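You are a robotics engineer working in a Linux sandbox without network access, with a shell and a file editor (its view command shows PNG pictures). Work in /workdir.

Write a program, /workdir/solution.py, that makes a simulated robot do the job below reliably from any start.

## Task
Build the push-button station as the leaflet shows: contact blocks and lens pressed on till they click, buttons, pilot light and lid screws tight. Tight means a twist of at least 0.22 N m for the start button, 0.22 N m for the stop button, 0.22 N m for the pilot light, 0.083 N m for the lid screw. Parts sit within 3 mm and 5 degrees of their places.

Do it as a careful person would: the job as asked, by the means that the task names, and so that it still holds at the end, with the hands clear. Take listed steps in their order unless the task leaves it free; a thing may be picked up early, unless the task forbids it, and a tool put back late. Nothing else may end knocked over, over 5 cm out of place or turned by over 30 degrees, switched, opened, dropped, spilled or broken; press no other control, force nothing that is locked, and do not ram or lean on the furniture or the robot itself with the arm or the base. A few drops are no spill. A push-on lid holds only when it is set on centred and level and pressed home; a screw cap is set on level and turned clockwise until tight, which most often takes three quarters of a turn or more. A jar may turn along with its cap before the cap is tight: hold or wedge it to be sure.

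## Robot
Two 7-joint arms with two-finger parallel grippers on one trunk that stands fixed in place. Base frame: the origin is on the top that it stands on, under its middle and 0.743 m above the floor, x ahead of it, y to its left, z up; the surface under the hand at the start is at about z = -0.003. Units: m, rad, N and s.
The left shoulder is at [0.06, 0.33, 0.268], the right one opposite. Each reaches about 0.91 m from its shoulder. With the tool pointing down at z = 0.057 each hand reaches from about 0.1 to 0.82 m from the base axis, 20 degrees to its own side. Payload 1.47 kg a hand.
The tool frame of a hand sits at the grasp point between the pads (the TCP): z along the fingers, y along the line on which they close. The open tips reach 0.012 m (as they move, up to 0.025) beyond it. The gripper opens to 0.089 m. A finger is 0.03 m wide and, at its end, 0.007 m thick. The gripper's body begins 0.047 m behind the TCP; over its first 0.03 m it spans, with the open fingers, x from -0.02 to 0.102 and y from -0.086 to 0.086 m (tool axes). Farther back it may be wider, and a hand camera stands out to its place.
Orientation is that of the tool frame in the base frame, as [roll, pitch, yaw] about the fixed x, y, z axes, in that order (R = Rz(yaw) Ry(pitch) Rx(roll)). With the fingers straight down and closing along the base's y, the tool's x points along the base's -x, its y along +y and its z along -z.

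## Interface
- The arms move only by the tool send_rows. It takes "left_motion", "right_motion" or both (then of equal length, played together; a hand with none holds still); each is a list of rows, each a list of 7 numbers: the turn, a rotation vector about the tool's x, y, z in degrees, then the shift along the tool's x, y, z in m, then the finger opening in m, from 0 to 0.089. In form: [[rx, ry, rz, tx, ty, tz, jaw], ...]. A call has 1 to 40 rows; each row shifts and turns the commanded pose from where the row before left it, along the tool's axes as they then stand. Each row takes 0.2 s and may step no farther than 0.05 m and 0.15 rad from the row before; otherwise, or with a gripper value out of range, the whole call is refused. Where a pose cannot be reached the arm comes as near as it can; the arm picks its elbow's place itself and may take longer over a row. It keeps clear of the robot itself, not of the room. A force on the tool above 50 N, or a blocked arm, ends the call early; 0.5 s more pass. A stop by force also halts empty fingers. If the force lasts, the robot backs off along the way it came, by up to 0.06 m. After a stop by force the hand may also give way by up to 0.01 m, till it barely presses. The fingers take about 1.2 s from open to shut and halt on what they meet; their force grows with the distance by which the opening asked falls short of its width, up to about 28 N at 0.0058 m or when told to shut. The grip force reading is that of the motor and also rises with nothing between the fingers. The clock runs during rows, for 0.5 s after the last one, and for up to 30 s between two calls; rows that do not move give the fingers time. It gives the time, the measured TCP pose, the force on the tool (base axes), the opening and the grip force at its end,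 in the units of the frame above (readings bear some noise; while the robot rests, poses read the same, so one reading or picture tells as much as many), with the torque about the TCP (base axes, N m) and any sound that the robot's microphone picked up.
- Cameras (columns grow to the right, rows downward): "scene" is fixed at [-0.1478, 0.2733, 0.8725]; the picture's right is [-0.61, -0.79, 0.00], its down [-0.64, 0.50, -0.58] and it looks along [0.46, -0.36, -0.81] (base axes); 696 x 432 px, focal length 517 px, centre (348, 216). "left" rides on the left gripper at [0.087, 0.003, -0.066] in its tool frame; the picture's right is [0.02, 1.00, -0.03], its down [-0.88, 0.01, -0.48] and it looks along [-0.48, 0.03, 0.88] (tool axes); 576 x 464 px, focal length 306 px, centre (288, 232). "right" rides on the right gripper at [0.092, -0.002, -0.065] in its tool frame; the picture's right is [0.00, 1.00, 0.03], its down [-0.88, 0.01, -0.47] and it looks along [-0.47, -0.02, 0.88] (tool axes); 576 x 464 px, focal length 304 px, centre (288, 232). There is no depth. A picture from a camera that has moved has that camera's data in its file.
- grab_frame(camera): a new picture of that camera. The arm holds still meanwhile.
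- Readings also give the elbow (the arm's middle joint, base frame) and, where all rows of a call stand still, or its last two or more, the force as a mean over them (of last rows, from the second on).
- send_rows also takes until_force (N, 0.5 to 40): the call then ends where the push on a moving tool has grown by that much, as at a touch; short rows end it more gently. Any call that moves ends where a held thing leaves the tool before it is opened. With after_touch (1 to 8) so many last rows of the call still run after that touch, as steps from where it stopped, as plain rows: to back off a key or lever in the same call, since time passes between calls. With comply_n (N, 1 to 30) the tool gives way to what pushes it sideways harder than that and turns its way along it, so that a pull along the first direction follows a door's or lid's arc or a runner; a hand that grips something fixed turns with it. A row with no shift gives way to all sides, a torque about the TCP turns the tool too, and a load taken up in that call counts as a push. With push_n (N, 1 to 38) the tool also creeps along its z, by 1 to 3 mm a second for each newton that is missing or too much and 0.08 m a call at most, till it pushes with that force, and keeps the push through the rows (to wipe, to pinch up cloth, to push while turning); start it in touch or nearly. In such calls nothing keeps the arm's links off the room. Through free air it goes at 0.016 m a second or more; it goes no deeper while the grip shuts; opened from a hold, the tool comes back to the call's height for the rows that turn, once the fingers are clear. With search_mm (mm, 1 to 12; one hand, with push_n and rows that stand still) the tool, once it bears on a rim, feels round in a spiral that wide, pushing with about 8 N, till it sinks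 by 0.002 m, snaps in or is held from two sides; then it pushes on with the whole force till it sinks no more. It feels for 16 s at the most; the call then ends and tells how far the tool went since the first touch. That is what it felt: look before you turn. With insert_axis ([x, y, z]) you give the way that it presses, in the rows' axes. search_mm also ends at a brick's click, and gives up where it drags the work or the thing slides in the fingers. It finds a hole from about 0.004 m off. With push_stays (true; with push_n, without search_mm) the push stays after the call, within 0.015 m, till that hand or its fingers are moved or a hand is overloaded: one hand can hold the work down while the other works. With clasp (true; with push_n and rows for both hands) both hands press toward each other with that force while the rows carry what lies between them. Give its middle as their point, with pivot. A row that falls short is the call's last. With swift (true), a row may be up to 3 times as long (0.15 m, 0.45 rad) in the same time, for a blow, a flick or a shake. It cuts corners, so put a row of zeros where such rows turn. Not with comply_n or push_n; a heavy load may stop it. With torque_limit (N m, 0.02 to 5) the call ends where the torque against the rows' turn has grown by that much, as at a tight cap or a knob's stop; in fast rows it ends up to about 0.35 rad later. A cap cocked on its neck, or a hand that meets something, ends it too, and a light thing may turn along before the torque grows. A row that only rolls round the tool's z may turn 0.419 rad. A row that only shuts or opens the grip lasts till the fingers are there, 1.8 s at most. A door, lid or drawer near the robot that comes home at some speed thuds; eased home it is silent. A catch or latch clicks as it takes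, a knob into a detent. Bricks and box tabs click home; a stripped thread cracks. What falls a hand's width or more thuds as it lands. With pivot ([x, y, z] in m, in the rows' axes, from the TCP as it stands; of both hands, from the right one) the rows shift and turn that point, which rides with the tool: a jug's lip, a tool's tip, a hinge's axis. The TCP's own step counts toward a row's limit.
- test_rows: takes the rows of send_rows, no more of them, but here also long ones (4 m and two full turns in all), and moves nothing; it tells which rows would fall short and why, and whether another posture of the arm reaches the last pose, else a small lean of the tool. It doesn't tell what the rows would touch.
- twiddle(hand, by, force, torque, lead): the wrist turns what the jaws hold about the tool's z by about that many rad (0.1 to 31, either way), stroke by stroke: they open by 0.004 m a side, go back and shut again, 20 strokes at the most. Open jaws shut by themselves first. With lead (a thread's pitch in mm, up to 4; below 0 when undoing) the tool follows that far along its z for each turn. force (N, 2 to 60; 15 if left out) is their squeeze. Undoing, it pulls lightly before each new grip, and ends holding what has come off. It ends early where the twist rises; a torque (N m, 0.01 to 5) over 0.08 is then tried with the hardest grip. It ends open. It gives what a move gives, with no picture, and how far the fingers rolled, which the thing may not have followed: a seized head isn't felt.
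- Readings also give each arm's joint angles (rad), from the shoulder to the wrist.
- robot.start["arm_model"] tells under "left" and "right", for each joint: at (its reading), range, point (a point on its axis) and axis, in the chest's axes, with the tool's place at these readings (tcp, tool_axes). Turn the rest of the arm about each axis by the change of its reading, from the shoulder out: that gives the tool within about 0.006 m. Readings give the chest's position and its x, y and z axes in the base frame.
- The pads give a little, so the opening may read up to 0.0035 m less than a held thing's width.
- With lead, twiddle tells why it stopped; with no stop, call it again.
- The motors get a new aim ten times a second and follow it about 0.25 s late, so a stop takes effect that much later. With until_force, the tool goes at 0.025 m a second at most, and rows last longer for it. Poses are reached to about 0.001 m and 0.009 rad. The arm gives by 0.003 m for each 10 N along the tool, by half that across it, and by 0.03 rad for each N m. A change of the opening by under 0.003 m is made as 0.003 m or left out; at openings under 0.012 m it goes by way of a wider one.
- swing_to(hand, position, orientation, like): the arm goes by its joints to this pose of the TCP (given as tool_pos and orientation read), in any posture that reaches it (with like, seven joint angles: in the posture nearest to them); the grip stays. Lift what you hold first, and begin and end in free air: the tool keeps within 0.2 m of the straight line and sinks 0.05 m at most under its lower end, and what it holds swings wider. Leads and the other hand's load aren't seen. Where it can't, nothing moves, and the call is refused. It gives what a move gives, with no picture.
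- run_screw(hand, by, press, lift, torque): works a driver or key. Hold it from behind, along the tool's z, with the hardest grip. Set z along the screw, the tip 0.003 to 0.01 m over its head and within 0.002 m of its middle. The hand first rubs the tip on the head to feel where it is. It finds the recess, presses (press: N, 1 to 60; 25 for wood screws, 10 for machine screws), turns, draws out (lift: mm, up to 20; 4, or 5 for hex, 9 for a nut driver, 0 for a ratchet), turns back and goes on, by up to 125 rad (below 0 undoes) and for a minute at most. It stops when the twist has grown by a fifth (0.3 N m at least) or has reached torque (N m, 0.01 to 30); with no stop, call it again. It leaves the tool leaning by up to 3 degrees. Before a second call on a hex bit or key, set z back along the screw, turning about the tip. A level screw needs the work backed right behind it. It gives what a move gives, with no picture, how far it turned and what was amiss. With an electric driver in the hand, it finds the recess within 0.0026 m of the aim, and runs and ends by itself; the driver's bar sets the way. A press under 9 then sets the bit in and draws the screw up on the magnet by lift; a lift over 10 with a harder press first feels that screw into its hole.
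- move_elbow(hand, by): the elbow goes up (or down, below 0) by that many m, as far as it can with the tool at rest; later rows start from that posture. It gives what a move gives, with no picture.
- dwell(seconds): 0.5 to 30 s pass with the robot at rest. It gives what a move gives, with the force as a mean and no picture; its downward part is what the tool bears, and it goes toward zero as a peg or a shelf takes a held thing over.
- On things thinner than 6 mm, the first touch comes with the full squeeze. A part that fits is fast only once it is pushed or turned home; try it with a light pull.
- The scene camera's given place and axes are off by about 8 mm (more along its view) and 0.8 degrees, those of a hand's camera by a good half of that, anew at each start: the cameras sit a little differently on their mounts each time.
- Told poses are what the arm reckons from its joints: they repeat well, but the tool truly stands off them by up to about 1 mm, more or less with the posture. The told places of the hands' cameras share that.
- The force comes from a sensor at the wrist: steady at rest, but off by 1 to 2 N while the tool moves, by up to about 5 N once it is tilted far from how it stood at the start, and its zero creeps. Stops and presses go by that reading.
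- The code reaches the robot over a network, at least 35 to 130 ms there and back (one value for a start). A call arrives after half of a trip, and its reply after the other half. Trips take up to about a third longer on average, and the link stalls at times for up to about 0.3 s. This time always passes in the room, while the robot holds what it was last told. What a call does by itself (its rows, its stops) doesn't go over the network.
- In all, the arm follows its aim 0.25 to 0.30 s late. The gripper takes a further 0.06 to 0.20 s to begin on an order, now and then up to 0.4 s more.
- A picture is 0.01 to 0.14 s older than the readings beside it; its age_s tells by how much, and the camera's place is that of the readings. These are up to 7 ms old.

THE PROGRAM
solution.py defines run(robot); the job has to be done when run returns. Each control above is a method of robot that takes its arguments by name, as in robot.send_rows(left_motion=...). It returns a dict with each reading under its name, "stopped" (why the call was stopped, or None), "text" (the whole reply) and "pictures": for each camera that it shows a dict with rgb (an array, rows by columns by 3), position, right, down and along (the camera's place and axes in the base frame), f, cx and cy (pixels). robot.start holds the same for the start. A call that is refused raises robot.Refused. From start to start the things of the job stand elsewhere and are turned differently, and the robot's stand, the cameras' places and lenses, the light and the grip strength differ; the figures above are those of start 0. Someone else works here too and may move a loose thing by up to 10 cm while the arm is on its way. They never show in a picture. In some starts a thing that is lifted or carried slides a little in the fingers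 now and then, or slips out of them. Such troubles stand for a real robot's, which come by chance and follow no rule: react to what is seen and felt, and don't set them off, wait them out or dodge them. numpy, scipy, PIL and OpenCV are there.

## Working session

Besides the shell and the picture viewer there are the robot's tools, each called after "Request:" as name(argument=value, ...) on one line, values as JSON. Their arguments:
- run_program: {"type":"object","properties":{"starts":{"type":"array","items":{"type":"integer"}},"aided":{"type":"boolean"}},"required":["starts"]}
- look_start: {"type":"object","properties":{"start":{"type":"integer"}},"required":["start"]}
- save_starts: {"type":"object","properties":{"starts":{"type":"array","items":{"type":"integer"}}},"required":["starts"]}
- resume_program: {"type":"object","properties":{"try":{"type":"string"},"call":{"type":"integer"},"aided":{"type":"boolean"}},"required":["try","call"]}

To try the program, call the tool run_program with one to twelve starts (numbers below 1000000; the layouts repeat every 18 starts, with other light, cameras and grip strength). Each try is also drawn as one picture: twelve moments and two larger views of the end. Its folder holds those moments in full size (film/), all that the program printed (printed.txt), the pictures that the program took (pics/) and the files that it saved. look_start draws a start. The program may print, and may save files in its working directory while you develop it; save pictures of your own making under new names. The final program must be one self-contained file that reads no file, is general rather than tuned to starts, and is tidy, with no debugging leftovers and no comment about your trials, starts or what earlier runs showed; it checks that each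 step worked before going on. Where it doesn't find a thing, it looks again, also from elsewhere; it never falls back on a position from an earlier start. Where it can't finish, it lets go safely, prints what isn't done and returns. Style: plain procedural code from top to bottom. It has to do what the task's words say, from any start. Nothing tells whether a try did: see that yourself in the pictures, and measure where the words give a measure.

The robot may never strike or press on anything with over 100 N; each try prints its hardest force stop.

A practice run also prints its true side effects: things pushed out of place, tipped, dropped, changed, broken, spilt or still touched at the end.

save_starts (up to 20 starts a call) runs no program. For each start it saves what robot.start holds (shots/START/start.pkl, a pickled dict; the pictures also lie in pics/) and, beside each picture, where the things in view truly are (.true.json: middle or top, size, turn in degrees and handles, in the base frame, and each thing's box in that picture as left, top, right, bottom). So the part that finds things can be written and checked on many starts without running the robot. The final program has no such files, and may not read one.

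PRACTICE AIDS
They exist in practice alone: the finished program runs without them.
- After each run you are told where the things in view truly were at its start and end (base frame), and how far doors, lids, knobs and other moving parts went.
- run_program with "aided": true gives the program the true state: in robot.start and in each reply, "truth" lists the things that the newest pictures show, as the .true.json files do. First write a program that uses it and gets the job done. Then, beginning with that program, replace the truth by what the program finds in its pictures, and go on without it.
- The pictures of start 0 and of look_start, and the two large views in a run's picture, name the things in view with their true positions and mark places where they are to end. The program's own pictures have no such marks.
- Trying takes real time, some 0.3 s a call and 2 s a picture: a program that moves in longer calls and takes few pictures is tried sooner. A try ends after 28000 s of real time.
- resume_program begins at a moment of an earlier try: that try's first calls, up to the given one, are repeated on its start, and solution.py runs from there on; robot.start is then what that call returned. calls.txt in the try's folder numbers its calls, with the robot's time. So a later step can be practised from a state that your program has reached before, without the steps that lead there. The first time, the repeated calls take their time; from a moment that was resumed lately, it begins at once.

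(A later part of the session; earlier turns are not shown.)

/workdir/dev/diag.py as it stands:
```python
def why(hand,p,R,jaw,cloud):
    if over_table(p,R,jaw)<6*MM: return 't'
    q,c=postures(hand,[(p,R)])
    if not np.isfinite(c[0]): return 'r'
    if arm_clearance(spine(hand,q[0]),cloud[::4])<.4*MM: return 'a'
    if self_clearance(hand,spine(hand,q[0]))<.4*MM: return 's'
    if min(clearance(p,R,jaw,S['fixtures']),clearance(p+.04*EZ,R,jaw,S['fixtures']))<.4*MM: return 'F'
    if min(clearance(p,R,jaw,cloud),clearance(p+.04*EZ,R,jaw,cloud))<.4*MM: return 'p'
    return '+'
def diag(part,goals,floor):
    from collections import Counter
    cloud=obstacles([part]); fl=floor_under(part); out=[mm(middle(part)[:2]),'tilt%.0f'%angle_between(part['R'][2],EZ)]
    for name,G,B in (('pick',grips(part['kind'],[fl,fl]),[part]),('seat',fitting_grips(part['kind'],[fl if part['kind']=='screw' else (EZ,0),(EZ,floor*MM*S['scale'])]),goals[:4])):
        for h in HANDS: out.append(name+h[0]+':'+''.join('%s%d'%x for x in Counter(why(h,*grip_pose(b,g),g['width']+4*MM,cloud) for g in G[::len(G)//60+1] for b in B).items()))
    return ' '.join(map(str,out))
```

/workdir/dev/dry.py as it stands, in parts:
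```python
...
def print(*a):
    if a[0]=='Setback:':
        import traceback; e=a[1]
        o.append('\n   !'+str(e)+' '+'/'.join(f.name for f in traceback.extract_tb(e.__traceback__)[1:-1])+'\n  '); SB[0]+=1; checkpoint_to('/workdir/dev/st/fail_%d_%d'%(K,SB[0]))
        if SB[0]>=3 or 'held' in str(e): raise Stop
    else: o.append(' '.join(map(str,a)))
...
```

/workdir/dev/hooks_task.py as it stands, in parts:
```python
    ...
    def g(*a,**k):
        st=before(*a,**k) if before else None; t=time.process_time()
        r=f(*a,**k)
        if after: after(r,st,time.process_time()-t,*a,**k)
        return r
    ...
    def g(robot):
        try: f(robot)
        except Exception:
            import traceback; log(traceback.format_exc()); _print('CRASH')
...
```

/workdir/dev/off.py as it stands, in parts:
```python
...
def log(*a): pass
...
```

```bash
cd /workdir; cat > dev/x1.py <<'E'
import re,glob,numpy as np
for f in sorted(glob.glob('runs/04[67]_*/log.txt')):
    out=[]
    for line in open(f):
        m=re.match(r'(\d+) \S+ (\S+) ([lr]) .* q (\[[^]]*\])',line)
        if m:
            q=np.array(eval(m[4]))
            if q[5]<0.45 and abs(q[4])>0.6 or abs(q[2])>0.5 or abs(q[4])>1.5: out.append((int(m[1]),m[3],q[2],q[4],q[5]))
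    # group
    groups=[]
    for o in out:
        if groups and o[0]-groups[-1][-1][0]<4: groups[-1].append(o)
        else: groups.append([o])
    print(f[5:16],[(g[0][0],len(g),float(max(abs(x[2]) for x in g)),float(max(abs(x[3]) for x in g)),float(min(x[4] for x in g))) for g in groups][:9], open(f).read().count('REFUSED'))
E
python dev/x1.py; cat dev/off.py | head -60; cat dev/dry.py
```

```text
046_start34 [(15, 2, 0.75, 0.4, 1.52), (284, 3, 0.05, 1.18, 0.4), (608, 3, 0.43, 1.31, 0.22), (707, 2, 0.21, 1.09, 0.42), (763, 1, 0.21, 1.09, 0.42), (772, 2, 0.14, 1.18, 0.35), (827, 1, 0.14, 1.18, 0.34), (1101, 2, 0.03, 1.55, 0.89), (1360, 1, 0.03, 1.55, 0.89)] 3
046_start35 [(1, 2, 0.69, 0.26, 1.5), (15, 2, 0.78, 0.44, 1.53), (269, 3, 0.08, 1.64, 0.46), (308, 3, 0.22, 1.08, 0.24), (466, 6, 0.69, 0.99, 1.24), (697, 2, 0.52, 0.22, 0.98), (767, 4, 0.06, 1.18, 0.31), (817, 2, 0.05, 1.18, 0.31)] 4
046_start36 [(10, 3, 0.84, 0.52, 1.52), (582, 2, 0.5, 1.06, 0.3), (636, 1, 0.5, 1.06, 0.3), (642, 4, 0.04, 1.25, 0.3), (703, 2, 0.04, 1.25, 0.3), (759, 2, 0.03, 1.56, 0.45), (821, 1, 0.03, 1.56, 0.46), (971, 4, 0.02, 1.78, 0.77), (1260, 2, 0.02, 1.78, 0.78)] 1
046_start37 [(17, 1, 0.7, 0.35, 1.57), (280, 3, 0.04, 0.86, 0.42), (363, 8, 0.37, 2.32, 0.24), (484, 5, 0.7, 0.72, 0.53), (669, 4, 0.14, 1.21, 0.32), (720, 2, 0.14, 1.19, 0.32), (729, 2, 0.09, 1.1, 0.41), (778, 1, 0.09, 1.1, 0.41)] 3
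046_start38 [(8, 3, 0.74, 0.34, 1.48), (20, 1, 1.18, 0.39, 1.81), (309, 7, 0.9, 2.32, 0.4), (709, 2, 0.02, 1.57, 0.88), (801, 1, 0.03, 1.57, 0.88), (1025, 2, 0.04, 1.55, 0.88), (1107, 2, 0.51, 0.06, 1.11), (1112, 2, 0.53, 0.06, 1.11), (1117, 2, 0.53, 0.06, 1.1)] 2
046_start40 [(8, 4, 0.9, 0.56, 1.53), (137, 8, 1.33, 2.52, 0.24), (807, 9, 0.67, 0.35, 0.61), (835, 18, 0.85, 1.97, 0.27), (929, 43, 0.87, 1.98, 0.27)] 4
046_start44 [(6, 3, 0.78, 0.43, 1.48), (45, 3, 0.56, 0.01, 0.79), (680, 4, 0.32, 1.29, 0.21), (745, 2, 0.31, 1.29, 0.21), (753, 2, 0.14, 1.16, 0.35), (815, 1, 0.14, 1.15, 0.35), (1050, 2, 0.03, 1.52, 0.9), (1337, 1, 0.03, 1.51, 0.9)] 1
046_start45 [(6, 2, 0.84, 0.55, 1.56), (39, 1, 0.56, 0.0, 0.74), (648, 2, 1.02, 0.7, -0.17), (702, 1, 0.99, 0.71, -0.16), (711, 2, 0.11, 1.08, 0.41), (768, 1, 0.11, 1.08, 0.41)] 2
046_start47 [(8, 1, 0.69, 0.35, 1.56), (379, 1, 0.79, 1.13, 1.27), (404, 7, 0.66, 0.67, 0.7), (674, 4, 0.0, 1.75, 0.8), (795, 2, 0.02, 1.75, 0.79), (849, 2, 0.08, 1.57, 0.45), (911, 1, 0.08, 1.57, 0.45), (984, 4, 0.01, 1.73, 0.8), (1251, 2, 0.02, 1.73, 0.81)] 4
046_start48 [(4, 3, 0.87, 0.65, 1.52), (717, 4, 0.06, 2.09, 0.22), (777, 2, 0.06, 2.09, 0.2)] 3
047_start39 [(8, 1, 0.53, 0.23, 1.52), (101, 8, 1.34, 1.67, 0.22), (248, 9, 2.35, 0.6, 0.49), (411, 5, 0.01, 1.59, 1.08), (682, 7, 0.58, 1.57, 0.14), (732, 4, 0.1, 1.34, 0.28), (785, 2, 0.1, 1.34, 0.28), (794, 2, 0.12, 1.16, 0.39), (843, 1, 0.12, 1.16, 0.39)] 2
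047_start41 [(8, 1, 0.71, 0.36, 1.57), (374, 1, 0.57, 0.01, 1.27), (735, 2, 0.8, 0.92, -0.01), (802, 1, 0.8, 0.92, 0.0), (811, 2, 0.02, 1.04, 0.44), (873, 1, 0.02, 1.04, 0.44), (882, 3, 0.08, 0.82, 0.3)] 2
047_start42 [(10, 1, 0.62, 0.21, 1.5), (166, 3, 0.12, 1.03, 0.4), (172, 6, 0.05, 1.61, 1.05), (257, 6, 0.16, 1.66, 1.09), (660, 3, 0.6, 0.19, 0.7), (666, 3, 0.55, 0.17, 0.7), (708, 2, 0.2, 1.16, 0.36), (774, 1, 0.2, 1.16, 0.36), (782, 2, 0.06, 1.21, 0.34)] 3
047_start43 [(1, 2, 0.8, 0.28, 1.49), (15, 2, 0.74, 0.4, 1.52), (122, 7, 0.1, 1.96, 0.73), (217, 7, 0.36, 2.09, 0.12), (622, 3, 0.56, 0.34, 0.69), (681, 4, 0.18, 1.37, 0.26), (739, 2, 0.18, 1.37, 0.25), (750, 2, 0.18, 1.15, 0.36), (809, 1, 0.18, 1.15, 0.35)] 6
047_start46 [(6, 5, 0.88, 0.55, 1.53), (79, 7, 0.06, 1.6, 0.88), (187, 8, 0.06, 2.01, 0.3), (536, 3, 0.03, 0.64, 0.34), (712, 2, 0.06, 1.16, 0.4), (777, 1, 0.06, 1.16, 0.4), (786, 2, 0.01, 1.22, 0.34), (852, 1, 0.01, 1.22, 0.34), (1077, 2, 0.01, 1.67, 0.85)] 4
047_start49 [(1, 2, 0.78, 0.29, 1.52), (267, 8, 1.83, 2.37, 0.19), (373, 8, 0.59, 2.66, 0.08)] 2
047_start50 [(6, 3, 0.81, 0.47, 1.53), (312, 19, 2.16, 2.56, -1.65), (396, 2, 2.83, 2.97, -1.66), (403, 4, 2.81, 3.01, -1.66)] 11
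047_start51 [(1, 2, 0.7, 0.28, 1.52), (10, 1, 0.62, 0.18, 1.48), (46, 1, 0.58, 0.01, 0.75), (179, 8, 0.36, 1.82, 0.18), (688, 1, 0.53, 0.02, 1.06), (824, 2, 0.06, 1.1, 0.41), (867, 1, 0.06, 1.1, 0.42)] 4
047_start58 [(10, 2, 1.06, 0.85, 1.75), (17, 2, 0.66, 1.06, 2.38), (587, 10, 1.86, 0.37, 1.06), (693, 4, 1.13, 0.82, -0.2), (763, 3, 1.13, 0.88, -0.19), (772, 2, 0.11, 1.25, 0.33), (843, 1, 0.11, 1.25, 0.33), (904, 2, 0.03, 1.55, 0.72), (976, 1, 0.03, 1.55, 0.72)] 7
047_start66 [(6, 3, 0.83, 0.51, 1.49), (141, 6, 0.08, 2.19, 0.56), (229, 6, 0.01, 1.96, 0.91), (756, 4, 0.65, 0.11, 0.65), (831, 2, 0.11, 1.16, 0.38), (886, 1, 0.11, 1.16, 0.38)] 6
import pickle,glob,os,sys,time
for f in ('p1_geom','p2_parts','p3_vision','p4_motion','p5_survey','p6_handle','p7_task'):
    exec(compile(open('/workdir/src/%s.py'%f).read(),f,'exec'))
class Rb: pass
def load_run(d,start=None):
    r=Rb(); r.start=pickle.load(open(start or d+'/start.pkl','rb')); begin(r)
    vs=[]
    for f in sorted(glob.glob(d+'/v*.pkl')):
        v=make_view(*pickle.load(open(f,'rb'))); v['name']=f[-8:-4]
        t=f[:-9]+'t'+f[-8:]
        if os.path.exists(t): v['truth']=pickle.load(open(t,'rb'))
        vs.append(v)
    return vs
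RUNS={0:'/workdir/runs/007_start0',**{k:'/workdir/runs/009_start%d'%k for k in (1,2,3,4,5,6,7,11,12,13,14,17)}}
def sheet(ims,name,W=1400):
    rows=[[]]
    for im in ims:
        im=im[:,:W]
        if im.ndim==2: im=np.dstack([im]*3)
        if sum(i.shape[1] for i in rows[-1])+im.shape[1]>W: rows.append([])
        rows[-1].append(im)
    out=[]
    for r in rows:
        H=max(i.shape[0] for i in r); r=np.hstack([cv2.copyMakeBorder(i,0,H-i.shape[0],0,0,0) for i in r]); out.append(cv2.copyMakeBorder(r,0,0,0,W-r.shape[1],0))
    cv2.imwrite('/workdir/v/'+name+'.png',np.vstack(out)[:,:,::-1])
def load_ck(path):
    d=pickle.load(open(path,'rb')); d.pop('N'); S.update(d); S['shapes']=kit_shapes()
    for p in S['parts']: p['shape']=S['shapes'][p['kind']]
def mm(v): return np.round(np.asarray(v)*1000,1).tolist()
def getv(d,n): return make_view(*pickle.load(open('%s/v%04d.pkl'%(d,n),'rb')))
def overlay(v,bodies,zoom=1,centre=None,half=None,others=(),gamma=0.7):
    im=(255*(v['rgb']/255.)**gamma).astype(np.uint8)
    x0=y0=0
    if centre is not None:
        c=project(v,np.array(centre)); x0,y0=int(np.clip(c[0]-half,0,576-2*half)),int(np.clip(c[1]-half,0,464-2*half)); im=im[y0:y0+2*half,x0:x0+2*half]
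    im=cv2.resize(im,None,fx=zoom,fy=zoom,interpolation=cv2.INTER_CUBIC)
    for b in bodies:
        _,px,_=edge_samples(b,v,[o for o in others if o is not b])
        for u in (px-[x0,y0]+0.5)*zoom-0.5:
            u=np.round(u).astype(int)
            if 0<=u[0]<im.shape[1] and 0<=u[1]<im.shape[0]: im[u[1],u[0]]=(0,255,255)
    return im
def rdir(k): return '/workdir/runs/%s_start%d'%('034' if 1<=k<=9 else '035',k)
NAMES={'button box base':'base','button box lid':'lid','cable grommet':'black grommet','blanking grommet':'white grommet','pilot light':'pilot button','amber lens':'lens','lid screw':'screw','red screwdriver':'driver'}
def truths(k):
    out={}
    for f in sorted(glob.glob(rdir(k)+'/t*.pkl')):
        for t in pickle.load(open(f,'rb')):
            t['kind']=NAMES.get(t['name'],t['name'].replace('contact ','').replace('legend ','')); out[(t['name'],round(t['centre'][0],2),round(t['centre'][1],2))]=t
    return list(out.values())
def load(k,ck='survey'):
    d=rdir(k); load_ck(d+'/ck_%s.pkl'%ck); N=pickle.load(open(d+'/ck_survey.pkl','rb'))['N']
    ns=sorted(int(f[-8:-4]) for f in glob.glob(d+'/v*.pkl')); vs=[]
    for n in ns: v=getv(d,n); v['n']=n; vs.append(v)
    return [v for v in vs if v['n']<=N],[v for v in vs if v['n']>N]

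def load_new(k):
    """old survey checkpoint -> new structure"""
    S.clear(); r=Rb(); r.Refused=KeyError; r.start=pickle.load(open(rdir(k)+'/start.pkl','rb')); begin(r); P=S['parts']; sh=S['shapes']
    vs,cl=load(k); old=S['parts']; S['parts']=P; S['shapes']=sh
exec(open('/workdir/dev/off.py').read())
exec(open('/workdir/dev/diag.py').read())
o=[]
def frames():
    f=sys._getframe(1); out=[]
    while f: out.append(f); f=f.f_back
    return out
def ctx(): 
    fs=frames(); k=[f.f_locals['part']['kind'] for f in fs if f.f_code.co_name in('install','tighten_button','pick','set_down')]
    return '/'.join(f.f_code.co_name for f in fs if f.f_code.co_filename[:2] in('p5','p6','p7') and f.f_code.co_name not in('attempt','see_to','build','run','<listcomp>','<genexpr>','take'))+':'+''.join(k[:1])
class Fake:
    class Refused(Exception): pass
    def __init__(s):
        s.q={h:reading(h,'joint angles') for h in HANDS}; s.pose={h:tool(h) for h in HANDS}; s.w={h:OPEN for h in HANDS}; s.n=0
        for h in HANDS: s.q[h]=inverse(h,s.pose[h][0][None],s.pose[h][1][None],s.q[h][None],5)[0][0]
    def reply(s,stopped=None):
        r={'stopped':stopped,'heard':'snap'}; s.n+=1
        for h in HANDS: r.update({h+'_tool_pos':s.pose[h][0],h+'_orientation':Rotation.from_matrix(s.pose[h][1]).as_euler('xyz'),h+'_force':[0,0,0],h+'_wrist_torque':[0,0,0],h+'_width':s.w[h],h+'_joint angles':s.q[h]})
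        d=norm(spine('left',s.q['left'])[:13,None]-spine('right',s.q['right'])[:13]).min()
        if d<0.15: warn('near%.0f'%(d*1000))
        return r
    def send_rows(s,left_motion=None,right_motion=None,**k):
        h='left' if left_motion else 'right'; p,R=s.pose[h]; rows=left_motion or right_motion; last=(p,R); worst=0
        for i,row in enumerate(rows):
            p=p+R@row[3:6]; R=R@spin(np.radians(row[:3]))
            if i==len(rows)-1 or norm(p-last[0])>0.06 or norm(rotvec(R.T@last[1]))>0.5:
                q,m=inverse(h,p[None],R[None],s.q[h][None],5); s.q[h]=q[0]; last=(p,R); worst=max(worst,m[0])
        if worst>2*MM: warn('miss%.0f%s'%(worst*1000,s.q[h].round(1).tolist()))
        s.pose[h]=p,R
        if row[6]>0: s.w[h]=row[6]
        elif sys._getframe(4).f_code.co_name=='set_jaw':
            for f in frames():
                if f.f_code.co_name=='take_hold': s.w[h]=0.057*S['scale']; break
                if f.f_code.co_name=='grasp': s.w[h]=f.f_locals['grip']['width']-MM; break
                if 'width' in f.f_locals: s.w[h]=f.f_locals['width']-MM; break
        return s.reply('tq' if 'torque_limit' in k else None)
    def swing_to(s,hand,position,like,orientation):
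        s.q[hand]=np.array(like); s.pose[hand]=np.array(position),Rotation.from_euler('xyz',orientation).as_matrix(); return s.reply()
    def run_screw(s,hand,**k):
        s.pose[hand]=s.pose[hand][0]-0.008*EZ,s.pose[hand][1]; return s.reply('grown')
def warn(w):
    c=ctx()
    if not any(x.endswith(c) and x[:4]==w[:4] for x in o[-3:]): o.append(w+'@'+c)
def snap(h): return {}
def refit(p,v): follow_base()
def fit_in_hand(*a): pass
def carve(v): pass
def plate_skew(*a): return 0
def wring(h,t,*a): return t
def confirm_seat(hand,part):
    part.update(seat_pose(part),seated=True)
    if part['kind']=='lid':
        n=sum(v is not None for v in [view_from(hand,middle(part),0.2,(0,14,-10,28),range(f,f+90,20)) for f in (0,120,240)])
        if n<2: o.append('lidviews%d'%n)
        S['base'].update(kind='box',shape=S['shapes']['box'])
def spot_driver(places):
    t=pickle.load(open('/workdir/dev/st/drivers.pkl','rb'))[K]; foot=vec(*t['t'][:2],S['table'])
    n=sum(v is not None for v in [view_from(nearest_hand(foot),foot+0.15*EZ,0.22,(-28,-14,0),range(f,f+90,20)) for f in (0,120,240)])
    if n<2: o.append('driverviews%d'%n)
    S['stand']=t; S['driver'].update(S['stand']); map_fixtures(); return True
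def survey(): pass
_take=take
def take(part,plan):
    N[0]+=1
    if plan[0]>9 or part['kind'] in('base','screw'): o.append('%s:%.1f%s'%(part['kind'],plan[0],(plan[1] or '-')[0]))
    if not np.isfinite(plan[0]) and 'seat' in part:
        kind=family(part['kind']); floor,sym=FITS[kind][3:]; o.append(diag(part,[seat_pose(part,8*(kind=='screw'),y) for y in range(0,360,max(sym,90))],floor))
    if part is S['base'] and plan[3]: o.append('->(%.0f,%.0f,%.0f)'%(*plan[3]['t'][:2]*1000,heading(plan[3]['R'][:,0])))
    return _take(part,plan)
_cl=clearing
def clearing(p):
    t=time.time(); r=_cl(p); o.append('[clear %s %.1f %.0fs]'%(p['kind'],r[0],time.time()-t)); return r
_sw=swing
def swing(h,q,pose=None,splits=3):
    if splits==3:
        f=sys._getframe(2).f_locals
        if f.get('room',1)<0.01 or f.get('height',0)>0.3 and f['p'][2]<0.25 and f['start'][0][2]<0.25: H[0]+=1
    return _sw(h,q,pose,splits)
_fly=fly
def fly(hand,p,R):
    if _fly(hand,p,R): return True
    cloud,start,q0=obstacles(coarse=True),tool(hand),reading(hand,'joint angles'); q1=postures(hand,[(p,R)])[0][0]; w=[]
    for height in (0.09,0.15,0.25,0.39):
        a,b=raised(hand,start,q0,S['table']+height),raised(hand,(p,R),q1,S['table']+height); qa,qb=follow(hand,q0,start,a),follow(hand,q1,(p,R),b)
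        if qb is None: w.append('qb'); continue
        x='qa,'*(qa is None); qa=q0 if qa is None else qa
        path=np.linspace(qa,qb,20); P,A=forward(hand,path)[:2]; sp=[spine(hand,q) for q in path]
        pc=[path_clearance(hand,[u],[v],cloud) for u,v in zip(P,A)]; ac=[arm_clearance(u,cloud) for u in sp]; sc=[self_clearance(hand,u)+.015 for u in sp]
        for n,c in (('p',pc),('a',ac),('s',sc),('z',P[:,2]-S['table']-.04)):
            if min(c)<0.005: x+='%s%.0f@%d,'%(n,min(c)*1000,np.argmin(c))
        w.append(x+'up,'*(not is_clear(hand,start,a,cloud))+'down'*(not is_clear(hand,b,(p,R),cloud)))
    o.append('\n   FLY %s %s lean%.0f -> %s lean%.0f %s %s\n  '%(hand,mm(start[0]),angle_between(start[1][:,2],-EZ),mm(p),angle_between(R[:,2],-EZ),' | '.join(w),ctx()))
    S['flyargs']=(hand,p,R); checkpoint_to('/workdir/dev/st/fly_%d'%K)
    if sys._getframe(1).f_code.co_name=='park':
        S['robot'].q[hand]=q1; S['robot'].pose[hand]=(p,R); S['last']=S['robot'].reply(); return True
    return False
_br=brace
def brace(*a):
    old=S['brace']; r=_br(*a)
    o.append('keep' if old is S['brace'] else 'B%s%.0f'%(S['brace']['hand'][0],angle_between(S['brace']['R'][:,2],-EZ))); return r
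_tap=tap
def tap(h,y,a): _tap(h,y,a); return vec(0,0,3 if a[1]==-2.7 else 0.5)
_see=see_to
def see_to(action,parts,*a):
    if action is tighten_button and len(sys.argv)<3 and len(parts)>1: checkpoint_to('/workdir/dev/st/btn_%d'%K)
    _see(action,parts,*a)
_p=print
class Stop(Exception): pass
def print(*a):
    if a[0]=='Setback:':
        import traceback; e=a[1]
        o.append('\n   !'+str(e)+' '+'/'.join(f.name for f in traceback.extract_tb(e.__traceback__)[1:-1])+'\n  '); SB[0]+=1; checkpoint_to('/workdir/dev/st/fail_%d_%d'%(K,SB[0]))
        if SB[0]>=3 or 'held' in str(e): raise Stop
    else: o.append(' '.join(map(str,a)))
def checkpoint_to(path):
    d=os.getcwd(); os.chdir(os.path.dirname(path)); checkpoint(os.path.basename(path)); os.chdir(d)
def prepare(k):
    global K,N,SB,H
    K=k; layout(k); S.update(unloaded={h:np.zeros(3) for h in HANDS},brace=None,heard='',avoid=[],shaken=False); S['handles']=[pickle.load(open('/workdir/dev/st/drivers.pkl','rb'))[k]['t']]; S['robot']=Fake(); N=[0]; SB=[0]; H=[0]; b=S['base']
    o[:]=['(%.0f,%.0f,%.0f)'%(*b['t'][:2]*1000,heading(b['R'][:,0]))]; S['last']=S['robot'].reply(); park(other_hand(S['working'])); del o[1:]
if __name__=='__main__' and len(sys.argv)>1:
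  for k in eval(sys.argv[1]):
    prepare(k); t=time.time()
    if len(sys.argv)>2:
        restore(None,'/workdir/dev/st/ck_btn_%d.gz'%k); S['robot']=Fake(); S['steps']=[s for s in S['steps'] if s[0]['seat'][2]>40 and 'plate' not in s[0]['kind']]; b=S['base']; o.append('(%.0f,%.0f,%.0f)'%(*b['t'][:2]*1000,heading(b['R'][:,0])))
    S['in a row']=0
    try: build(); park(S['working'])
    except (Stop,RuntimeError) as e: o.append('STOP')
    _p(k,'%.0fs'%(time.time()-t),'takes',N[0],'calls',S['robot'].n,'high',H[0],*o,flush=True)
```

```bash
cd /workdir; sed -n 1,330p src/p7_task.py
```

```text
# ---------------------------------------------------------------- seating parts

def over_seat(part, body=None):
    """How far the part stands from its seat, in mm along the base's axes."""
    return to_body(S["base"], (body or part)["t"]) / MM - part["seat"]


def look_at_station(hand, part, goal):
    """Brings the held part to the goal and fits both it and the station afresh."""
    travel(hand, *tool_for(part, goal))
    view = snap(hand)
    fit_in_hand(hand, part, view)
    refit(S["base"], [view])


def lower_in(hand, part, yaw):
    """Sets the held part into its seat as far as a light push takes it; where it catches, it taps around."""
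    rim, rest, limit = FITS[family(part["kind"])][:3]
    taps, scatter = {"grommet": (24, (0.2, 0.36)), "screw": (15, 0.5)}.get(family(part["kind"]), (9, 0.5))
    S["avoid"].append((hand, *tool_for(part, seat_pose(part, 0, yaw))))
    lookout = seat_pose(part, max(42, 60 - part["seat"][2]), yaw)
    if part["kind"] == "lid":
        sides = [seat_pose(part, 50, yaw, (0, y)) for y in (-95, 95)]
        poses, cloud = [tool_for(part, side) for side in sides], obstacles(coarse=True)
        lookout = sides[np.argmin(postures(hand, poses)[1] - [100 * path_clearance(hand, [p], [R], cloud) for p, R in poses])]
    for k in range(taps):
        if k % 3 == 0:
            look_at_station(hand, part, lookout)
            move(hand, *tool_for(part, seat_pose(part, max(rim + 11, 26), yaw)))
        descend(hand, *tool_for(part, seat_pose(part, rest, yaw, spiral(k) * scatter)), (rim - rest + 2.5) * MM, 2.5 * MM)
        if over_seat(part)[2] < limit:
            return S["avoid"].pop()
        rise(hand, max(rim + 3 - over_seat(part)[2], 3) * MM)
    raise RuntimeError(f"the {part['kind']} did not go in")


def ease_off(hand):
    hold_still(hand, 6, push_n=float(max(1.0, 1.5 + S["unloaded"][hand][2])))


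def press(hand):
    """Pushes along the fingers, harder and harder, and eases off; tells whether something clicked.
    The arm bends aside under load, so the hard pushes sway against that."""
    for force in (16, 29, 34, 38):
        if "snap" not in S["heard"]:
            aside = unit((reading(hand, "force") - S["unloaded"][hand]) * [1, 1, 0]) @ tool(hand)[1] * 0.5 * MM
            send(hand, [[0, 0, 0, *(k * aside), S["jaw"][hand]] for k in ([1] * 8 + [-1] * 8 if force > 30 else [0] * 5)], push_n=force)
    ease_off(hand)
    return "snap" in S["heard"]


def grips_from_above(height, width, azimuths):
    """Grips along a part's axis, with the fingertips at this height on it."""
    return [{"p": EZ * (height + pad_tip(width) + MM), "R": pointing_down(azimuth), "width": width, "cost": 0}
            for azimuth in azimuths]


def reach_over(hand, part, grip, jaw):
    """Takes the empty hand over its grip on a seated part and fits the station afresh; gives the picture."""
    p, R = grip_pose(part, grip)
    travel(hand, p + 0.06 * EZ, R)
    set_jaw(hand, jaw)
    view = snap(hand)
    refit(S["base"], [view])
    p, R = grip_pose(part, grip)
    move(hand, p + 0.04 * EZ, R, until_force=7)
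    return view


def press_home(part):
    """Presses a seated block or lens with the fingertips till it clicks."""
    height, width, step = (15, 0.0, 30) if part["kind"] == "lens" else (33, 0.014, 180)
    choices = grips_from_above((height + 4) * MM * S["scale"], width, range(0, 360, step))
    cost, hand, grip, _ = carries([part], [part], choices, obstacles([part]))[0]
    need(np.isfinite(cost), f"the {part['kind']} is out of reach")
    S["heard"] = ""
    reach_over(hand, part, grip, width)
    descend(hand, *grip_pose(part, grip), beyond=8 * MM)
    clicked = press(hand)
    sunk = grip_pose(part, grip)[0][2] - tool(hand)[0][2]
    rise(hand, 0.05)
    need(clicked or sunk > 3 * MM, f"the {part['kind']} did not click")
    part["fast"] = True


def in_seat(part, body):
    """Whether the body stands as the part does in its seat."""
    limit, _, symmetry = FITS[family(part["kind"])][2:]
    off, R = over_seat(part, body), S["base"]["R"].T @ body["R"]
    askew = 0 if is_round(part["kind"]) else abs((heading(R[:, 0]) + symmetry / 2) % symmetry - symmetry / 2)
    return norm(off[:2]) < 2.5 and off[2] < limit + 0.5 and max(askew, angle_between(R[:, 2], EZ)) < 5


def sits_well(part, views):
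    """Whether the views show the part in its seat."""
    others, fits = in_sight_of(part), []
    for body in (seat_pose(part, over) for over in {0, min(FITS[family(part["kind"])][1], 4)}):
        body["t"] += best_shift(body, views, lattice([EX, EY], [2 * MM] * 2, 0.5 * MM), 1.5, others)[0]
        fits.append(refine(body, views, (2 * MM, 2 * MM, MM, 0.02, 0.02, 0.03), others))
    fit = max(fits, key=lambda fit: judge(fit, views, others))
    return judge(fit, views, others) > 0.22 and in_seat(part, fit)


def confirm_seat(hand, part):
    """Looks at the seated part from where the hand is and, in doubt, from all round."""
    part.update(seat_pose(part), seated=True)
    base, lid = S["base"], part["kind"] == "lid"
    station = {**base, "kind": "box", "shape": S["shapes"]["box"]} if lid else base
    for distance in (0.2, 0.26) if lid else (0, 0.16, 0.22):
        views = close_ups(hand, middle(part), distance) if distance else [snap(hand)]
        fit = settled(station, views, [] if lid else in_sight_of(base))
        if convincing(fit):
            base.update(t=fit["t"], R=turn(EZ, heading(fit["R"][:, 0])))
            follow_base()
            if sits_well(part, views):
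                return base.update(kind=station["kind"], shape=station["shape"])
    refit(base, views)
    lose(part, "does not sit in its place")


def install(part):
    """Fetches the part and puts it into its seat."""
    look_for(part)
    kind = family(part["kind"])
    floor, symmetry = FITS[kind][3:]
    if "fast" in part and in_seat(part, part):
        return part.update(seat_pose(part), seated=True)
    hand, yaw = fetch(part, [{**seat_pose(part, 8 * (kind == "screw"), yaw), "yaw": yaw} for yaw in range(0, 360, symmetry)], floor)
    S["heard"] = ""
    lower_in(hand, part, yaw)
    part["fast"] = press(hand) if kind in ("block", "lens") else kind not in ("button", "screw")
    let_go(hand, part, 2.5 * MM)
    if kind == "button":
        part.update(seat_pose(part), seated=True)
        roll(hand, np.degrees(-wrist_roll(hand)) - 150)
        run_down(hand, 300, 2)
        loosen(hand, 3 * MM)
    rise(hand, 0.06)
    confirm_seat(hand, part)


# ---------------------------------------------------------------- holding the station

def awkwardness(places, axis, tall):
    """How badly a station on these places, with its length along the axis, suits two hands.
    The one that has no screwdriver will hold it from its end, and that wrist needs room from its own shoulder."""
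    crowding = sum(np.maximum(0.15 - tall[cell_of(places + end * axis)], 0) for end in (0.09, -0.09))
    for handle, end in itertools.product(S["handles"][:1], (0.3, -0.3)):
        wrist = places + end * axis - shoulder(other_hand(nearest_hand(handle)))
        crowding = crowding + 0.8 * np.maximum(0.23 - norm(wrist[..., :2]), 0)
    return norm((places - 0.3 * EX)[..., :2] / [0.1, 0.08]) ** 2 + 5 * axis[0] ** 2 + 100 * crowding


def place_station():
    """Moves the station between the arms if that gives the hands clearly more room. With its lid on, it is slid."""
    base, places, closed = S["base"], lattice([EX, EY], [0.16, 0.2], 0.01) + 0.32 * EX, S["base"]["kind"] == "box"
    clear = np.ones(MAP_SIZE[::-1], np.uint8)
    clear[cell_of(S["fixtures"][S["fixtures"][:, 2] > S["table"] + 0.065])] = 0
    tall, room = cv2.distanceTransform(clear, cv2.DIST_L2, 5) * CELL, free_room(base)
    outline = np.vstack([lattice([EX, EY], [0.1, 0.03], 0.0099), lattice([EX, EY], [0.015, 0.043], 0.014)]) * S["scale"]
    now, goals = awkwardness(base["t"], base["R"][:, 0], tall), []
    for yaw in range(-90, 91, 10) if closed else range(0, 360, 10):
        R = turn(EZ, yaw + heading(base["R"][:, 0]))
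        cost = awkwardness(places, R[:, 0], tall)
        for share in np.linspace(1, 0.1, 10 if closed else 1):
            swept = base["t"] + share * (places[:, None] - base["t"]) + outline @ (turn(EZ, share * yaw) @ base["R"]).T
            cost[room[cell_of(swept)].min(1) < 0.004 + 0.014 * share] = np.inf
        if cost.min() < 0.7 * now - (0.5 if closed else 1):
            goals.append({**resting("base", R, places[cost.argmin()]), "cost": cost.min()})
    if goals and closed:
        slide_station(goals)
    elif goals:
        carry_out(base, carries([base], goals, grips("base", [floor_under(base)]), obstacles([base]))[0])


def slide_station(goals):
    """Draws the station over the table, by one of its ends, to the easiest of the goals."""
    base, cloud = S["base"], obstacles([S["base"]])
    cost, hand, grip, goal = carries([base], goals, braces("left", cloud) + braces("right", cloud), cloud)[0]
    need(np.isfinite(cost) and is_clear(hand, grip_pose(base, grip), grip_pose(goal, grip), cloud), "the station cannot be slid")
    take_hold(hand, {**grip, "hand": hand})
    p, R = grip_pose(goal, grip)
    move(hand, vec(*p[:2], aim(hand)[0][2]), R, step=5 * MM, until_force=8)
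    p, R = tool(hand)
    base["R"] = turn(EZ, heading(R @ grip["R"][0]))
    base["t"] = vec(*(p - base["R"] @ grip["p"])[:2], base["t"][2])
    follow_base()
    release()
    refit(base, [snap(hand)])


def arm_cloud(hand, q, jaw):
    """Points on the gripper and the forearm in this posture."""
    p, R = (value[0] for value in forward(hand, q[None])[:2])
    halves = np.vstack([np.stack(np.meshgrid(*[np.linspace(a, b, int((b - a) / 0.015) + 2) for a, b in ends.T]), -1).reshape(-1, 3)
                        for ends in gripper_boxes(jaw)])
    balls = spine(hand, q)[:6, None] + 0.06 * unit(lattice(np.eye(3), [2] * 3, 1))
    return np.vstack([np.vstack([halves, halves * [1, -1, 1]]) @ R.T + p, balls.reshape(-1, 3)])


def braces(hand, cloud):
    """The ways in which this hand can hold the station by one of its ends."""
    width, found = 58.2 * MM * S["scale"], []
    for end in (-1, 1):
        for lean, height in ((-12, 32), (-25, 32), (-35, 37), (-45, 44), (-53, 51), (68, 40), (73, 42), (78, 45)):
            R = pointing_down(90 + 90 * end * np.sign(lean), lean)
            grip = {"p": vec(86 * end, 0, height) * MM * S["scale"] - R[:, 2] * pad_tip(width), "R": R, "width": width + 0.014}
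            cost = grip_costs(hand, [grip], [S["base"]], cloud)[0, 0] + abs(abs(lean) - 25) / 60
            if np.isfinite(cost):
                pose = grip_pose(S["base"], grip)
                q = postures(hand, [pose])[0][0]
                kept = bool(S["brace"]) and S["brace"]["hand"] == hand and np.allclose(S["brace"]["p"], grip["p"])
                found.append({**grip, "hand": hand, "pose": pose, "cost": cost - 2 * kept, "kept": kept,
                              "cloud": arm_cloud(hand, q, width), "spine": spine(hand, q)[:13]})
    return found


def brace(jobs, bodies=()):
    """Holds the station, clear of the bodies, for one of the jobs: a hand and the pose from which it turns.
    Gives the job's number."""
    cloud, plans = obstacles([S["base"]], held=False), []
    around = np.vstack([cloud] + [to_world(body, body["shape"]["cloud"]) for body in bodies])
    options = {hand: braces(other_hand(hand), around) for hand in {hand for hand, _ in jobs}}
    for number, (hand, (p, R)) in enumerate(jobs):
        poses = [(p, R @ turn(EZ, angle)) for angle in (0, 45, 90)]
        qs, costs = lifting_postures(hand, poses)
        if np.isfinite(costs).all() and np.ptp(qs, axis=0).max() < 2 and min(clearance(p, R, 0.045, cloud) for p, R in poses) > 5 * MM:
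            spines = [spine(hand, q) for q in qs]
            for option in options[hand]:
                room = min(min(clearance(p, R, 0.045, option["cloud"]), arm_clearance(points, option["cloud"]),
                               self_clearance(hand, points, option["spine"])) for points, (p, R) in zip(spines, poses))
                crossed = (option["pose"][0] - p) @ unit(shoulder(hand) - shoulder(option["hand"])) > 0.03
                plans += [(costs.max() + option["cost"] + 0.045 / room + 2 * crossed, number, option)] if room > 4 * MM else []
    need(plans, "the station cannot be held")
    _, number, option = min(plans, key=lambda plan: plan[0])
    if not option["kept"]:
        take_hold(option["hand"], option)
    return number


def take_hold(hand, grip):
    release()
    p, R = grip_pose(S["base"], grip)
    S["avoid"].append((hand, p, R))
    travel(hand, p + 0.06 * EZ, R)
    set_jaw(hand, grip["width"] + 4 * MM)
    refit(S["base"], [snap(hand)])
    S["brace"], S["resting"][hand] = grip, grip["spine"]
    need(not move(hand, *grip_pose(S["base"], grip), step=0.01, until_force=8)["stopped"], "the holding hand met something")
    need(abs(set_jaw(hand, 0) - 57 * MM * S["scale"]) < 4 * MM, "the holding hand missed the station")
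    S["avoid"].pop()


def release():
    """Lets go of the station and clears the holding hand away."""
    if S["brace"]:
        hand = S["brace"]["hand"]
        park(other_hand(hand))
        work_with(hand)
        S["brace"] = None
        loosen(hand, 8 * MM)
        rise(hand, 0.06)


# ---------------------------------------------------------------- tightening

def wrist_roll(hand):
    """The last joint's angle, counted the way that tightens."""
    arm = S["arm"][hand]
    return reading(hand, "joint angles")[6] * np.sign(arm["axis"][6] @ arm["R"][:, 2])


def roll(hand, degrees, step=23.0, rest=0, **options):
    count = int(abs(degrees) // step) + 1
    p, R = aim(hand)
    S["aim"][hand] = p, R @ turn(EZ, degrees)
    jaw = S["jaw"][hand]
    return send(hand, [[0, 0, degrees / count, 0, 0, 0, jaw]] * count + [[0] * 6 + [jaw]] * rest, **options)


def run_down(hand, span, strokes):
    """Turns the button between the fingers, with a light push, till it resists; keeps hold."""
    place, start = tool(hand)[0], wrist_roll(hand)
    for stroke in range(strokes):
        if stroke:
            loosen(hand, 3 * MM)
            roll(hand, np.degrees(start - wrist_roll(hand)))
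        set_jaw(hand, 0)
        move(hand, place - 3 * MM * EZ)
        stopped = roll(hand, span, 12, torque_limit=0.08)["stopped"]
        place[2] = tool(hand)[0][2]
        move(hand, place)
        if stopped:
            break


def wring(hand, torque, span):
    """Turns on in small steps till the twist reaches the torque; gives the greatest twist felt."""
    twist = greatest = 0.0
    while greatest < torque and span > 0:
        step = 2.5 if twist > 0.6 * torque else 4.0
        roll(hand, step, rest=3)
        twist = reading(hand, "wrist_torque")[2] - S["untwisted"]
        greatest, span = max(greatest, twist), span - step
    return greatest


def plate_skew(plate, view):
    """By how many degrees a seated plate is turned about its collar."""
    others = in_sight_of(plate)
    fits = [refine(seat_pose(plate, 0, yaw), [view], (MM, MM, MM, 0.02, 0.02, 0.1), others, reaches=(4, 3, 2, 2, 1))
            for yaw in range(-18, 19, 6)]
    return heading(max(fits, key=lambda fit: judge(fit, [view], others))["R"][:, 0] @ S["base"]["R"])


def square_plate(plate, skew):
    """Nudges a plate that has ridden up on a rib back between the ribs, by its front end."""
    release()
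    width = 37 * MM * S["scale"]
    choices = [{**grip, "p": grip["p"] - 0.034 * EY} for grip in grips_from_above(2 * MM, width, (90, 270))]
    cost, hand, grip, _ = carries([plate], [plate], choices, obstacles([S["base"]]))[0]
    need(np.isfinite(cost), f"the {plate['kind']} is out of reach")
    reach_over(hand, plate, grip, width + 0.012)
    descend(hand, *grip_pose(seat_pose(plate, 0, 0, (0.1 * skew, 0)), grip), beyond=0, force=2.5)
    set_jaw(hand, width)
    move(hand, *grip_pose(plate, grip))
    loosen(hand, 2 * MM)
    rise(hand, 0.06)
```

```bash
cd /workdir; sed -n 330,600p src/p7_task.py; grep -n "fly(\|park(\|travel(" src/p5_survey.py
```

```text
    rise(hand, 0.06)


def tighten_button(part):
    """Turns a button tight while the other hand holds the station; its plate has to lie square first."""
    width, _, foot = grip_faces(part["kind"], EZ)[0][1:4]
    width, hands = width * MM * S["scale"], [hand for hand in HANDS for _ in range(12)]
    choices = grips_from_above(max(foot - 1, 19) * MM * S["scale"], width, range(0, 360, 30)) * 2
    number = brace([(hand, grip_pose(part, grip)) for hand, grip in zip(hands, choices)])
    hand = hands[number]
    plate = next(other for other in placed() if family(other["kind"]) == "plate" and other["seat"][0] == part["seat"][0])
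    skew = plate_skew(plate, reach_over(hand, part, choices[number], width + 9 * MM))
    if abs(skew) > 3.8 and part.get("setbacks", 0) < 6:
        square_plate(plate, skew)
        raise RuntimeError(f"the {plate['kind']} lay askew")
    need(not descend(hand, *grip_pose(part, choices[number]), beyond=0), f"the fingers did not get to the {part['kind']}")
    start = wrist_roll(hand)
    need(abs(set_jaw(hand, 0) + MM - width) < 3 * MM, f"the fingers missed the {part['kind']}")
    run_down(hand, 85, 16)
    for _ in range(3):
        loosen(hand, 3 * MM)
        roll(hand, np.degrees(start - wrist_roll(hand)))
        set_jaw(hand, 0)
        twist = wring(hand, 0.31, 80)
        roll(hand, -np.degrees(0.06 * twist))
        if twist > 0.26:
            break
    loosen(hand, 3 * MM)
    rise(hand, 0.06)
    need(twist > 0.26, f"the {part['kind']} did not get tight")
    part["fast"] = True


def spot_driver(places):
    """Looks for the screwdriver in its stand at these places; tells whether it is there."""
    for place in places[:2]:
        foot = vec(*place[:2], S["table"])
        views = close_ups(nearest_hand(foot), foot + 0.15 * EZ, 0.22, (-28, -14, 0))
        stand = [{"shape": join([box(-18, 18, -18, 18, -9, 70)]), "R": np.eye(3), "t": foot}]
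        fits = [refine({**S["driver"], "R": turn(EZ, yaw), "t": foot + 7 * MM * EZ}, views, LOOSE, stand,
                       reaches=(16, 12, 8, 6, 4, 3, 2, 2)) for yaw in range(0, 180, 45)]
        fit = max(fits, key=lambda fit: judge(fit, views, stand))
        if judge(fit, views, stand) > 0.35:
            S["stand"], S["handles"] = {"t": fit["t"], "R": fit["R"]}, [middle(fit)]
            S["driver"].update(S["stand"])
            map_fixtures()
            return True
    return False


def find_driver():
    """Makes sure that the screwdriver stands in its stand, and where."""
    driver = S["driver"]
    if spot_driver(S["handles"]):
        return
    if "from" in driver:
        look_for(driver)
        goals = [{**S["stand"], "R": S["stand"]["R"] @ turn(EZ, yaw), "yaw": yaw} for yaw in range(0, 360, 20)]
        hand, yaw = fetch(driver, goals, 90)
        stow_driver(hand, goals[yaw // 20])
    else:
        S["handles"] = handle_places(sweep(0.04))
    need(spot_driver(S["handles"]), "the screwdriver was not found")


def over_stand(hand, goal, pose):
    """The tool's pose once it has drawn the screwdriver out of the stand; it leans if the arm is too short."""
    level = np.cross(goal["t"] - shoulder(hand), EZ)
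    tip = goal["t"] + goal["R"][:, 2] * 0.082 * S["scale"]
    poses = [(tip + turn(level, lean) @ (pose[0] - goal["t"]), turn(level, lean) @ pose[1]) for lean in range(8)]
    return poses[np.argmin(postures(hand, poses)[1] + 0.15 * np.arange(8))]


def take_driver(hand):
    """Draws the screwdriver out of its stand, held from behind."""
    driver = S["driver"]
    work_with(hand)
    choices = grips_from_above(0.141 * S["scale"], 30.3 * MM * S["scale"], range(0, 360, 90))
    poses, cloud = [grip_pose(driver, grip) for grip in choices], obstacles([driver])
    costs = postures(hand, poses)[1] + [k % 2 if clearance(*pose, 0.06, cloud) > 5 * MM else np.inf for k, pose in enumerate(poses)]
    need(np.isfinite(costs.min()), "the screwdriver is out of reach")
    over = over_stand(hand, driver, poses[costs.argmin()])
    travel(hand, *over)
    set_jaw(hand, 0.06)
    move(hand, *poses[costs.argmin()], step=4 * MM, until_force=5)
    need(norm(tool(hand)[0] - poses[costs.argmin()][0]) < 5 * MM, "the fingers did not get to the screwdriver")
    grasp(hand, driver, choices[costs.argmin()])
    need(not move(hand, *over, step=0.012)["stopped"], "the screwdriver did not come free")


def stow_driver(hand, goal):
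    """Sets the held screwdriver upright into the hole of its stand."""
    driver, upright = S["driver"], turn(EZ, heading(goal["R"][:, 0]))
    goals = [{"t": goal["t"] + vec(*spiral(k), 0) * 1.3 * MM, "R": upright} for k in range(30)]
    travel(hand, *over_stand(hand, goals[0], tool_for(driver, goals[0])))
    fit_in_hand(hand, driver, snap(hand))
    for goal in goals:
        p, R = tool_for(driver, goal)
        over = over_stand(hand, goal, (p, R))
        move(hand, *over)
        move(hand, p - 3 * MM * EZ, R, step=4 * MM, until_force=6)
        if norm(tool(hand)[0] - p) < 0.02:
            let_go(hand, driver, 0.012)
            del driver["from"]
            return move(hand, *over, step=0.015)
    raise RuntimeError("the screwdriver did not go into its stand")


def brace_for(hand, screw):
    """Holds the station so that this hand can work the screwdriver on the screw; gives the tool's azimuth for that."""
    driver, azimuths = S["driver"], range(0, 360, 20)
    driver["seat"] = screw["seat"] + 19.6 * EZ
    standing = seat_pose(driver)
    return azimuths[brace([(hand, (to_world(standing, 0.165 * EZ), pointing_down(azimuth))) for azimuth in azimuths], [standing])]


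def tap(hand, yaw, aside):
    """Lifts the screwdriver's tip and sets it down so far beside the screw's axis; gives where it came to rest."""
    p, R = tool_for(S["driver"], seat_pose(S["driver"], 5.5, yaw, aside))
    rise(hand, p[2] - aim(hand)[0][2])
    move(hand, p, R)
    move(hand, p - 0.013 * EZ, R, step=0.8 * MM, until_force=2.5)
    return over_seat(S["driver"])


def find_recess(hand, yaw):
    """Looks at the screw and taps about on its head till the tip sinks in; gives where it rests."""
    look_at_station(hand, S["driver"], seat_pose(S["driver"], 20, yaw))
    top, misses = tap(hand, yaw, (0, -2.7))[2], 0
    while misses < 18:
        tip = tap(hand, yaw, 0.9 * spiral(misses))
        top, misses = max(top, tip[2]), (misses + 1) * (tip[2] < top + 0.7)
        if 1.3 < top - tip[2] < 3.45:
            return tip
    raise RuntimeError("the screwdriver did not find a screw's recess")


def quarter_turns(hand, yaw, tip):
    """Turns the screw a few times, as long as the tip falls back into the recess; tells whether it got tight."""
    for _ in range(7):
        rise(hand, -4 * MM)
        if move(hand, *tool_for(S["driver"], seat_pose(S["driver"], tip[2] - 4, yaw - 90, tip[:2])), torque_limit=0.06)["stopped"]:
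            rise(hand, -6 * MM)
            if wring(hand, 0.135, 36) > 0.11 and over_seat(S["driver"])[2] < -1:
                return True
        depth, tip = over_seat(S["driver"])[2], tap(hand, yaw, tip[:2])
        if not -0.8 < tip[2] - depth < 1.5:
            break
    return False


def drive(hand, screw):
    """Runs a screw in till it is tight, while the other hand holds the station."""
    yaw = brace_for(hand, screw) - heading(tool_for(S["driver"], S["base"])[1][:, 0])
    screw["fast"] = any(quarter_turns(hand, yaw, find_recess(hand, yaw)) for _ in range(9))
    rise(hand, 0.03)
    need(screw["fast"], "a screw did not get tight")


def tighten_screws(screws):
    """Fetches the screwdriver, drives the far screw and then the near one, and puts it back."""
    find_driver()
    hand = nearest_hand(S["driver"]["t"])
    screws = sorted((screw for screw in screws if not screw["fast"]), key=lambda screw: -norm(screw["t"] - shoulder(hand)))
    if screws:
        brace_for(hand, screws[0])
        take_driver(hand)
        for screw in screws:
            drive(hand, screw)
        stow_driver(hand, S["driver"]["from"])


# ---------------------------------------------------------------- the job

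def back_off():
    """After a setback: puts back what the working hand holds and takes both hands into free air."""
    hand = S["working"]
    held = [part for part in S["parts"] if "held" in part]
    if not S["brace"] or S["brace"]["hand"] != hand:
        if not held and S["jaw"][hand] == 0:
            loosen(hand)
        move(hand, tool(hand)[0] + 0.05 * EZ * (tool(hand)[0][2] < 0.3), step=0.01)
    for part in held:
        if part is S["driver"] and part["from"]["R"][2, 2] > 0.9:
            stow_driver(hand, part["from"])
        else:
            put_back(hand, part)
    release()


def lay_down():
    """Lowers what a hand still holds till it touches, and lets go."""
    for part in S["parts"]:
        if "held" in part:
            hand = part.pop("held")
            move(hand, vec(*tool(hand)[0][:2], S["table"]), step=5 * MM, until_force=4)
            loosen(hand)
            rise(hand, 0.1)


def find_station():
    """Looks for the base together with all that is seated on it."""
    base, former = S["base"], dict(S["base"])
    S["shapes"][base["kind"]], base["t"] = whole_shape(base), None
    try:
        look_near(base, base["hint"])
        look_for(base)
    finally:
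        base["shape"] = S["shapes"][base["kind"]] = former["shape"]
        base["t"] = former["t"] if base["t"] is None else base["t"]
    del base["hint"]
    follow_base()


def attempt(action, *arguments):
    """Tries the action; after a setback it says why, backs off and gives False."""
    try:
        if S["shaken"]:
            back_off()
        S["shaken"] = False
        if "hint" in S["base"]:
            find_station()
        for part in S["parts"]:
            if "hint" in part:
                look_near(part, part.pop("hint"))
        action(*arguments)
    except (RuntimeError, S["robot"].Refused) as setback:
        print("Setback:", setback)
        S["shaken"] = True
    S["in a row"] = (S["in a row"] + 1) * S["shaken"]
    return not S["shaken"]


def see_to(action, parts, state):
    """Works through the parts till each has reached the state."""
    for _ in range(5):
        for part in parts:
            for _ in range(2):
                if not part.get(state) and not attempt(action, part):
                    part["setbacks"] = part.get("setbacks", 0) + 1
                    need(S["in a row"] < 14, "nothing works any more")
    need(all(part.get(state) for part in parts), "a step failed again and again")


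def build():
    survey()
    for parts in S["steps"]:
        kind = family(parts[0]["kind"])
        if kind in ("block", "grommet", "lid"):
            attempt(place_station) or attempt(place_station)
        see_to(install, parts, "seated")
        if kind == "button":
            attempt(place_station) or attempt(place_station)
        if kind == "screw":
            need(any(attempt(tighten_screws, parts) for _ in range(8)), "the screwdriver's work failed again and again")
        else:
            see_to(tighten_button if kind == "button" else press_home, parts, "fast")
        release()


def run(robot):
    begin(robot)
    try:
        build()
    except (RuntimeError, robot.Refused) as reason:
        print("Stopped:", reason)
    if not any(attempt(park, S["working"]) for _ in range(3)):
        lay_down()
    undone = [part["kind"] for part in S["parts"][1:-1] if not (part.get("seated") and part["fast"])]
    print("Not done: " + ", ".join(undone) if undone else "The station is built.")
358:            return snap(hand) if fly(hand, *poses[k]) else None
503:    park("right")
```

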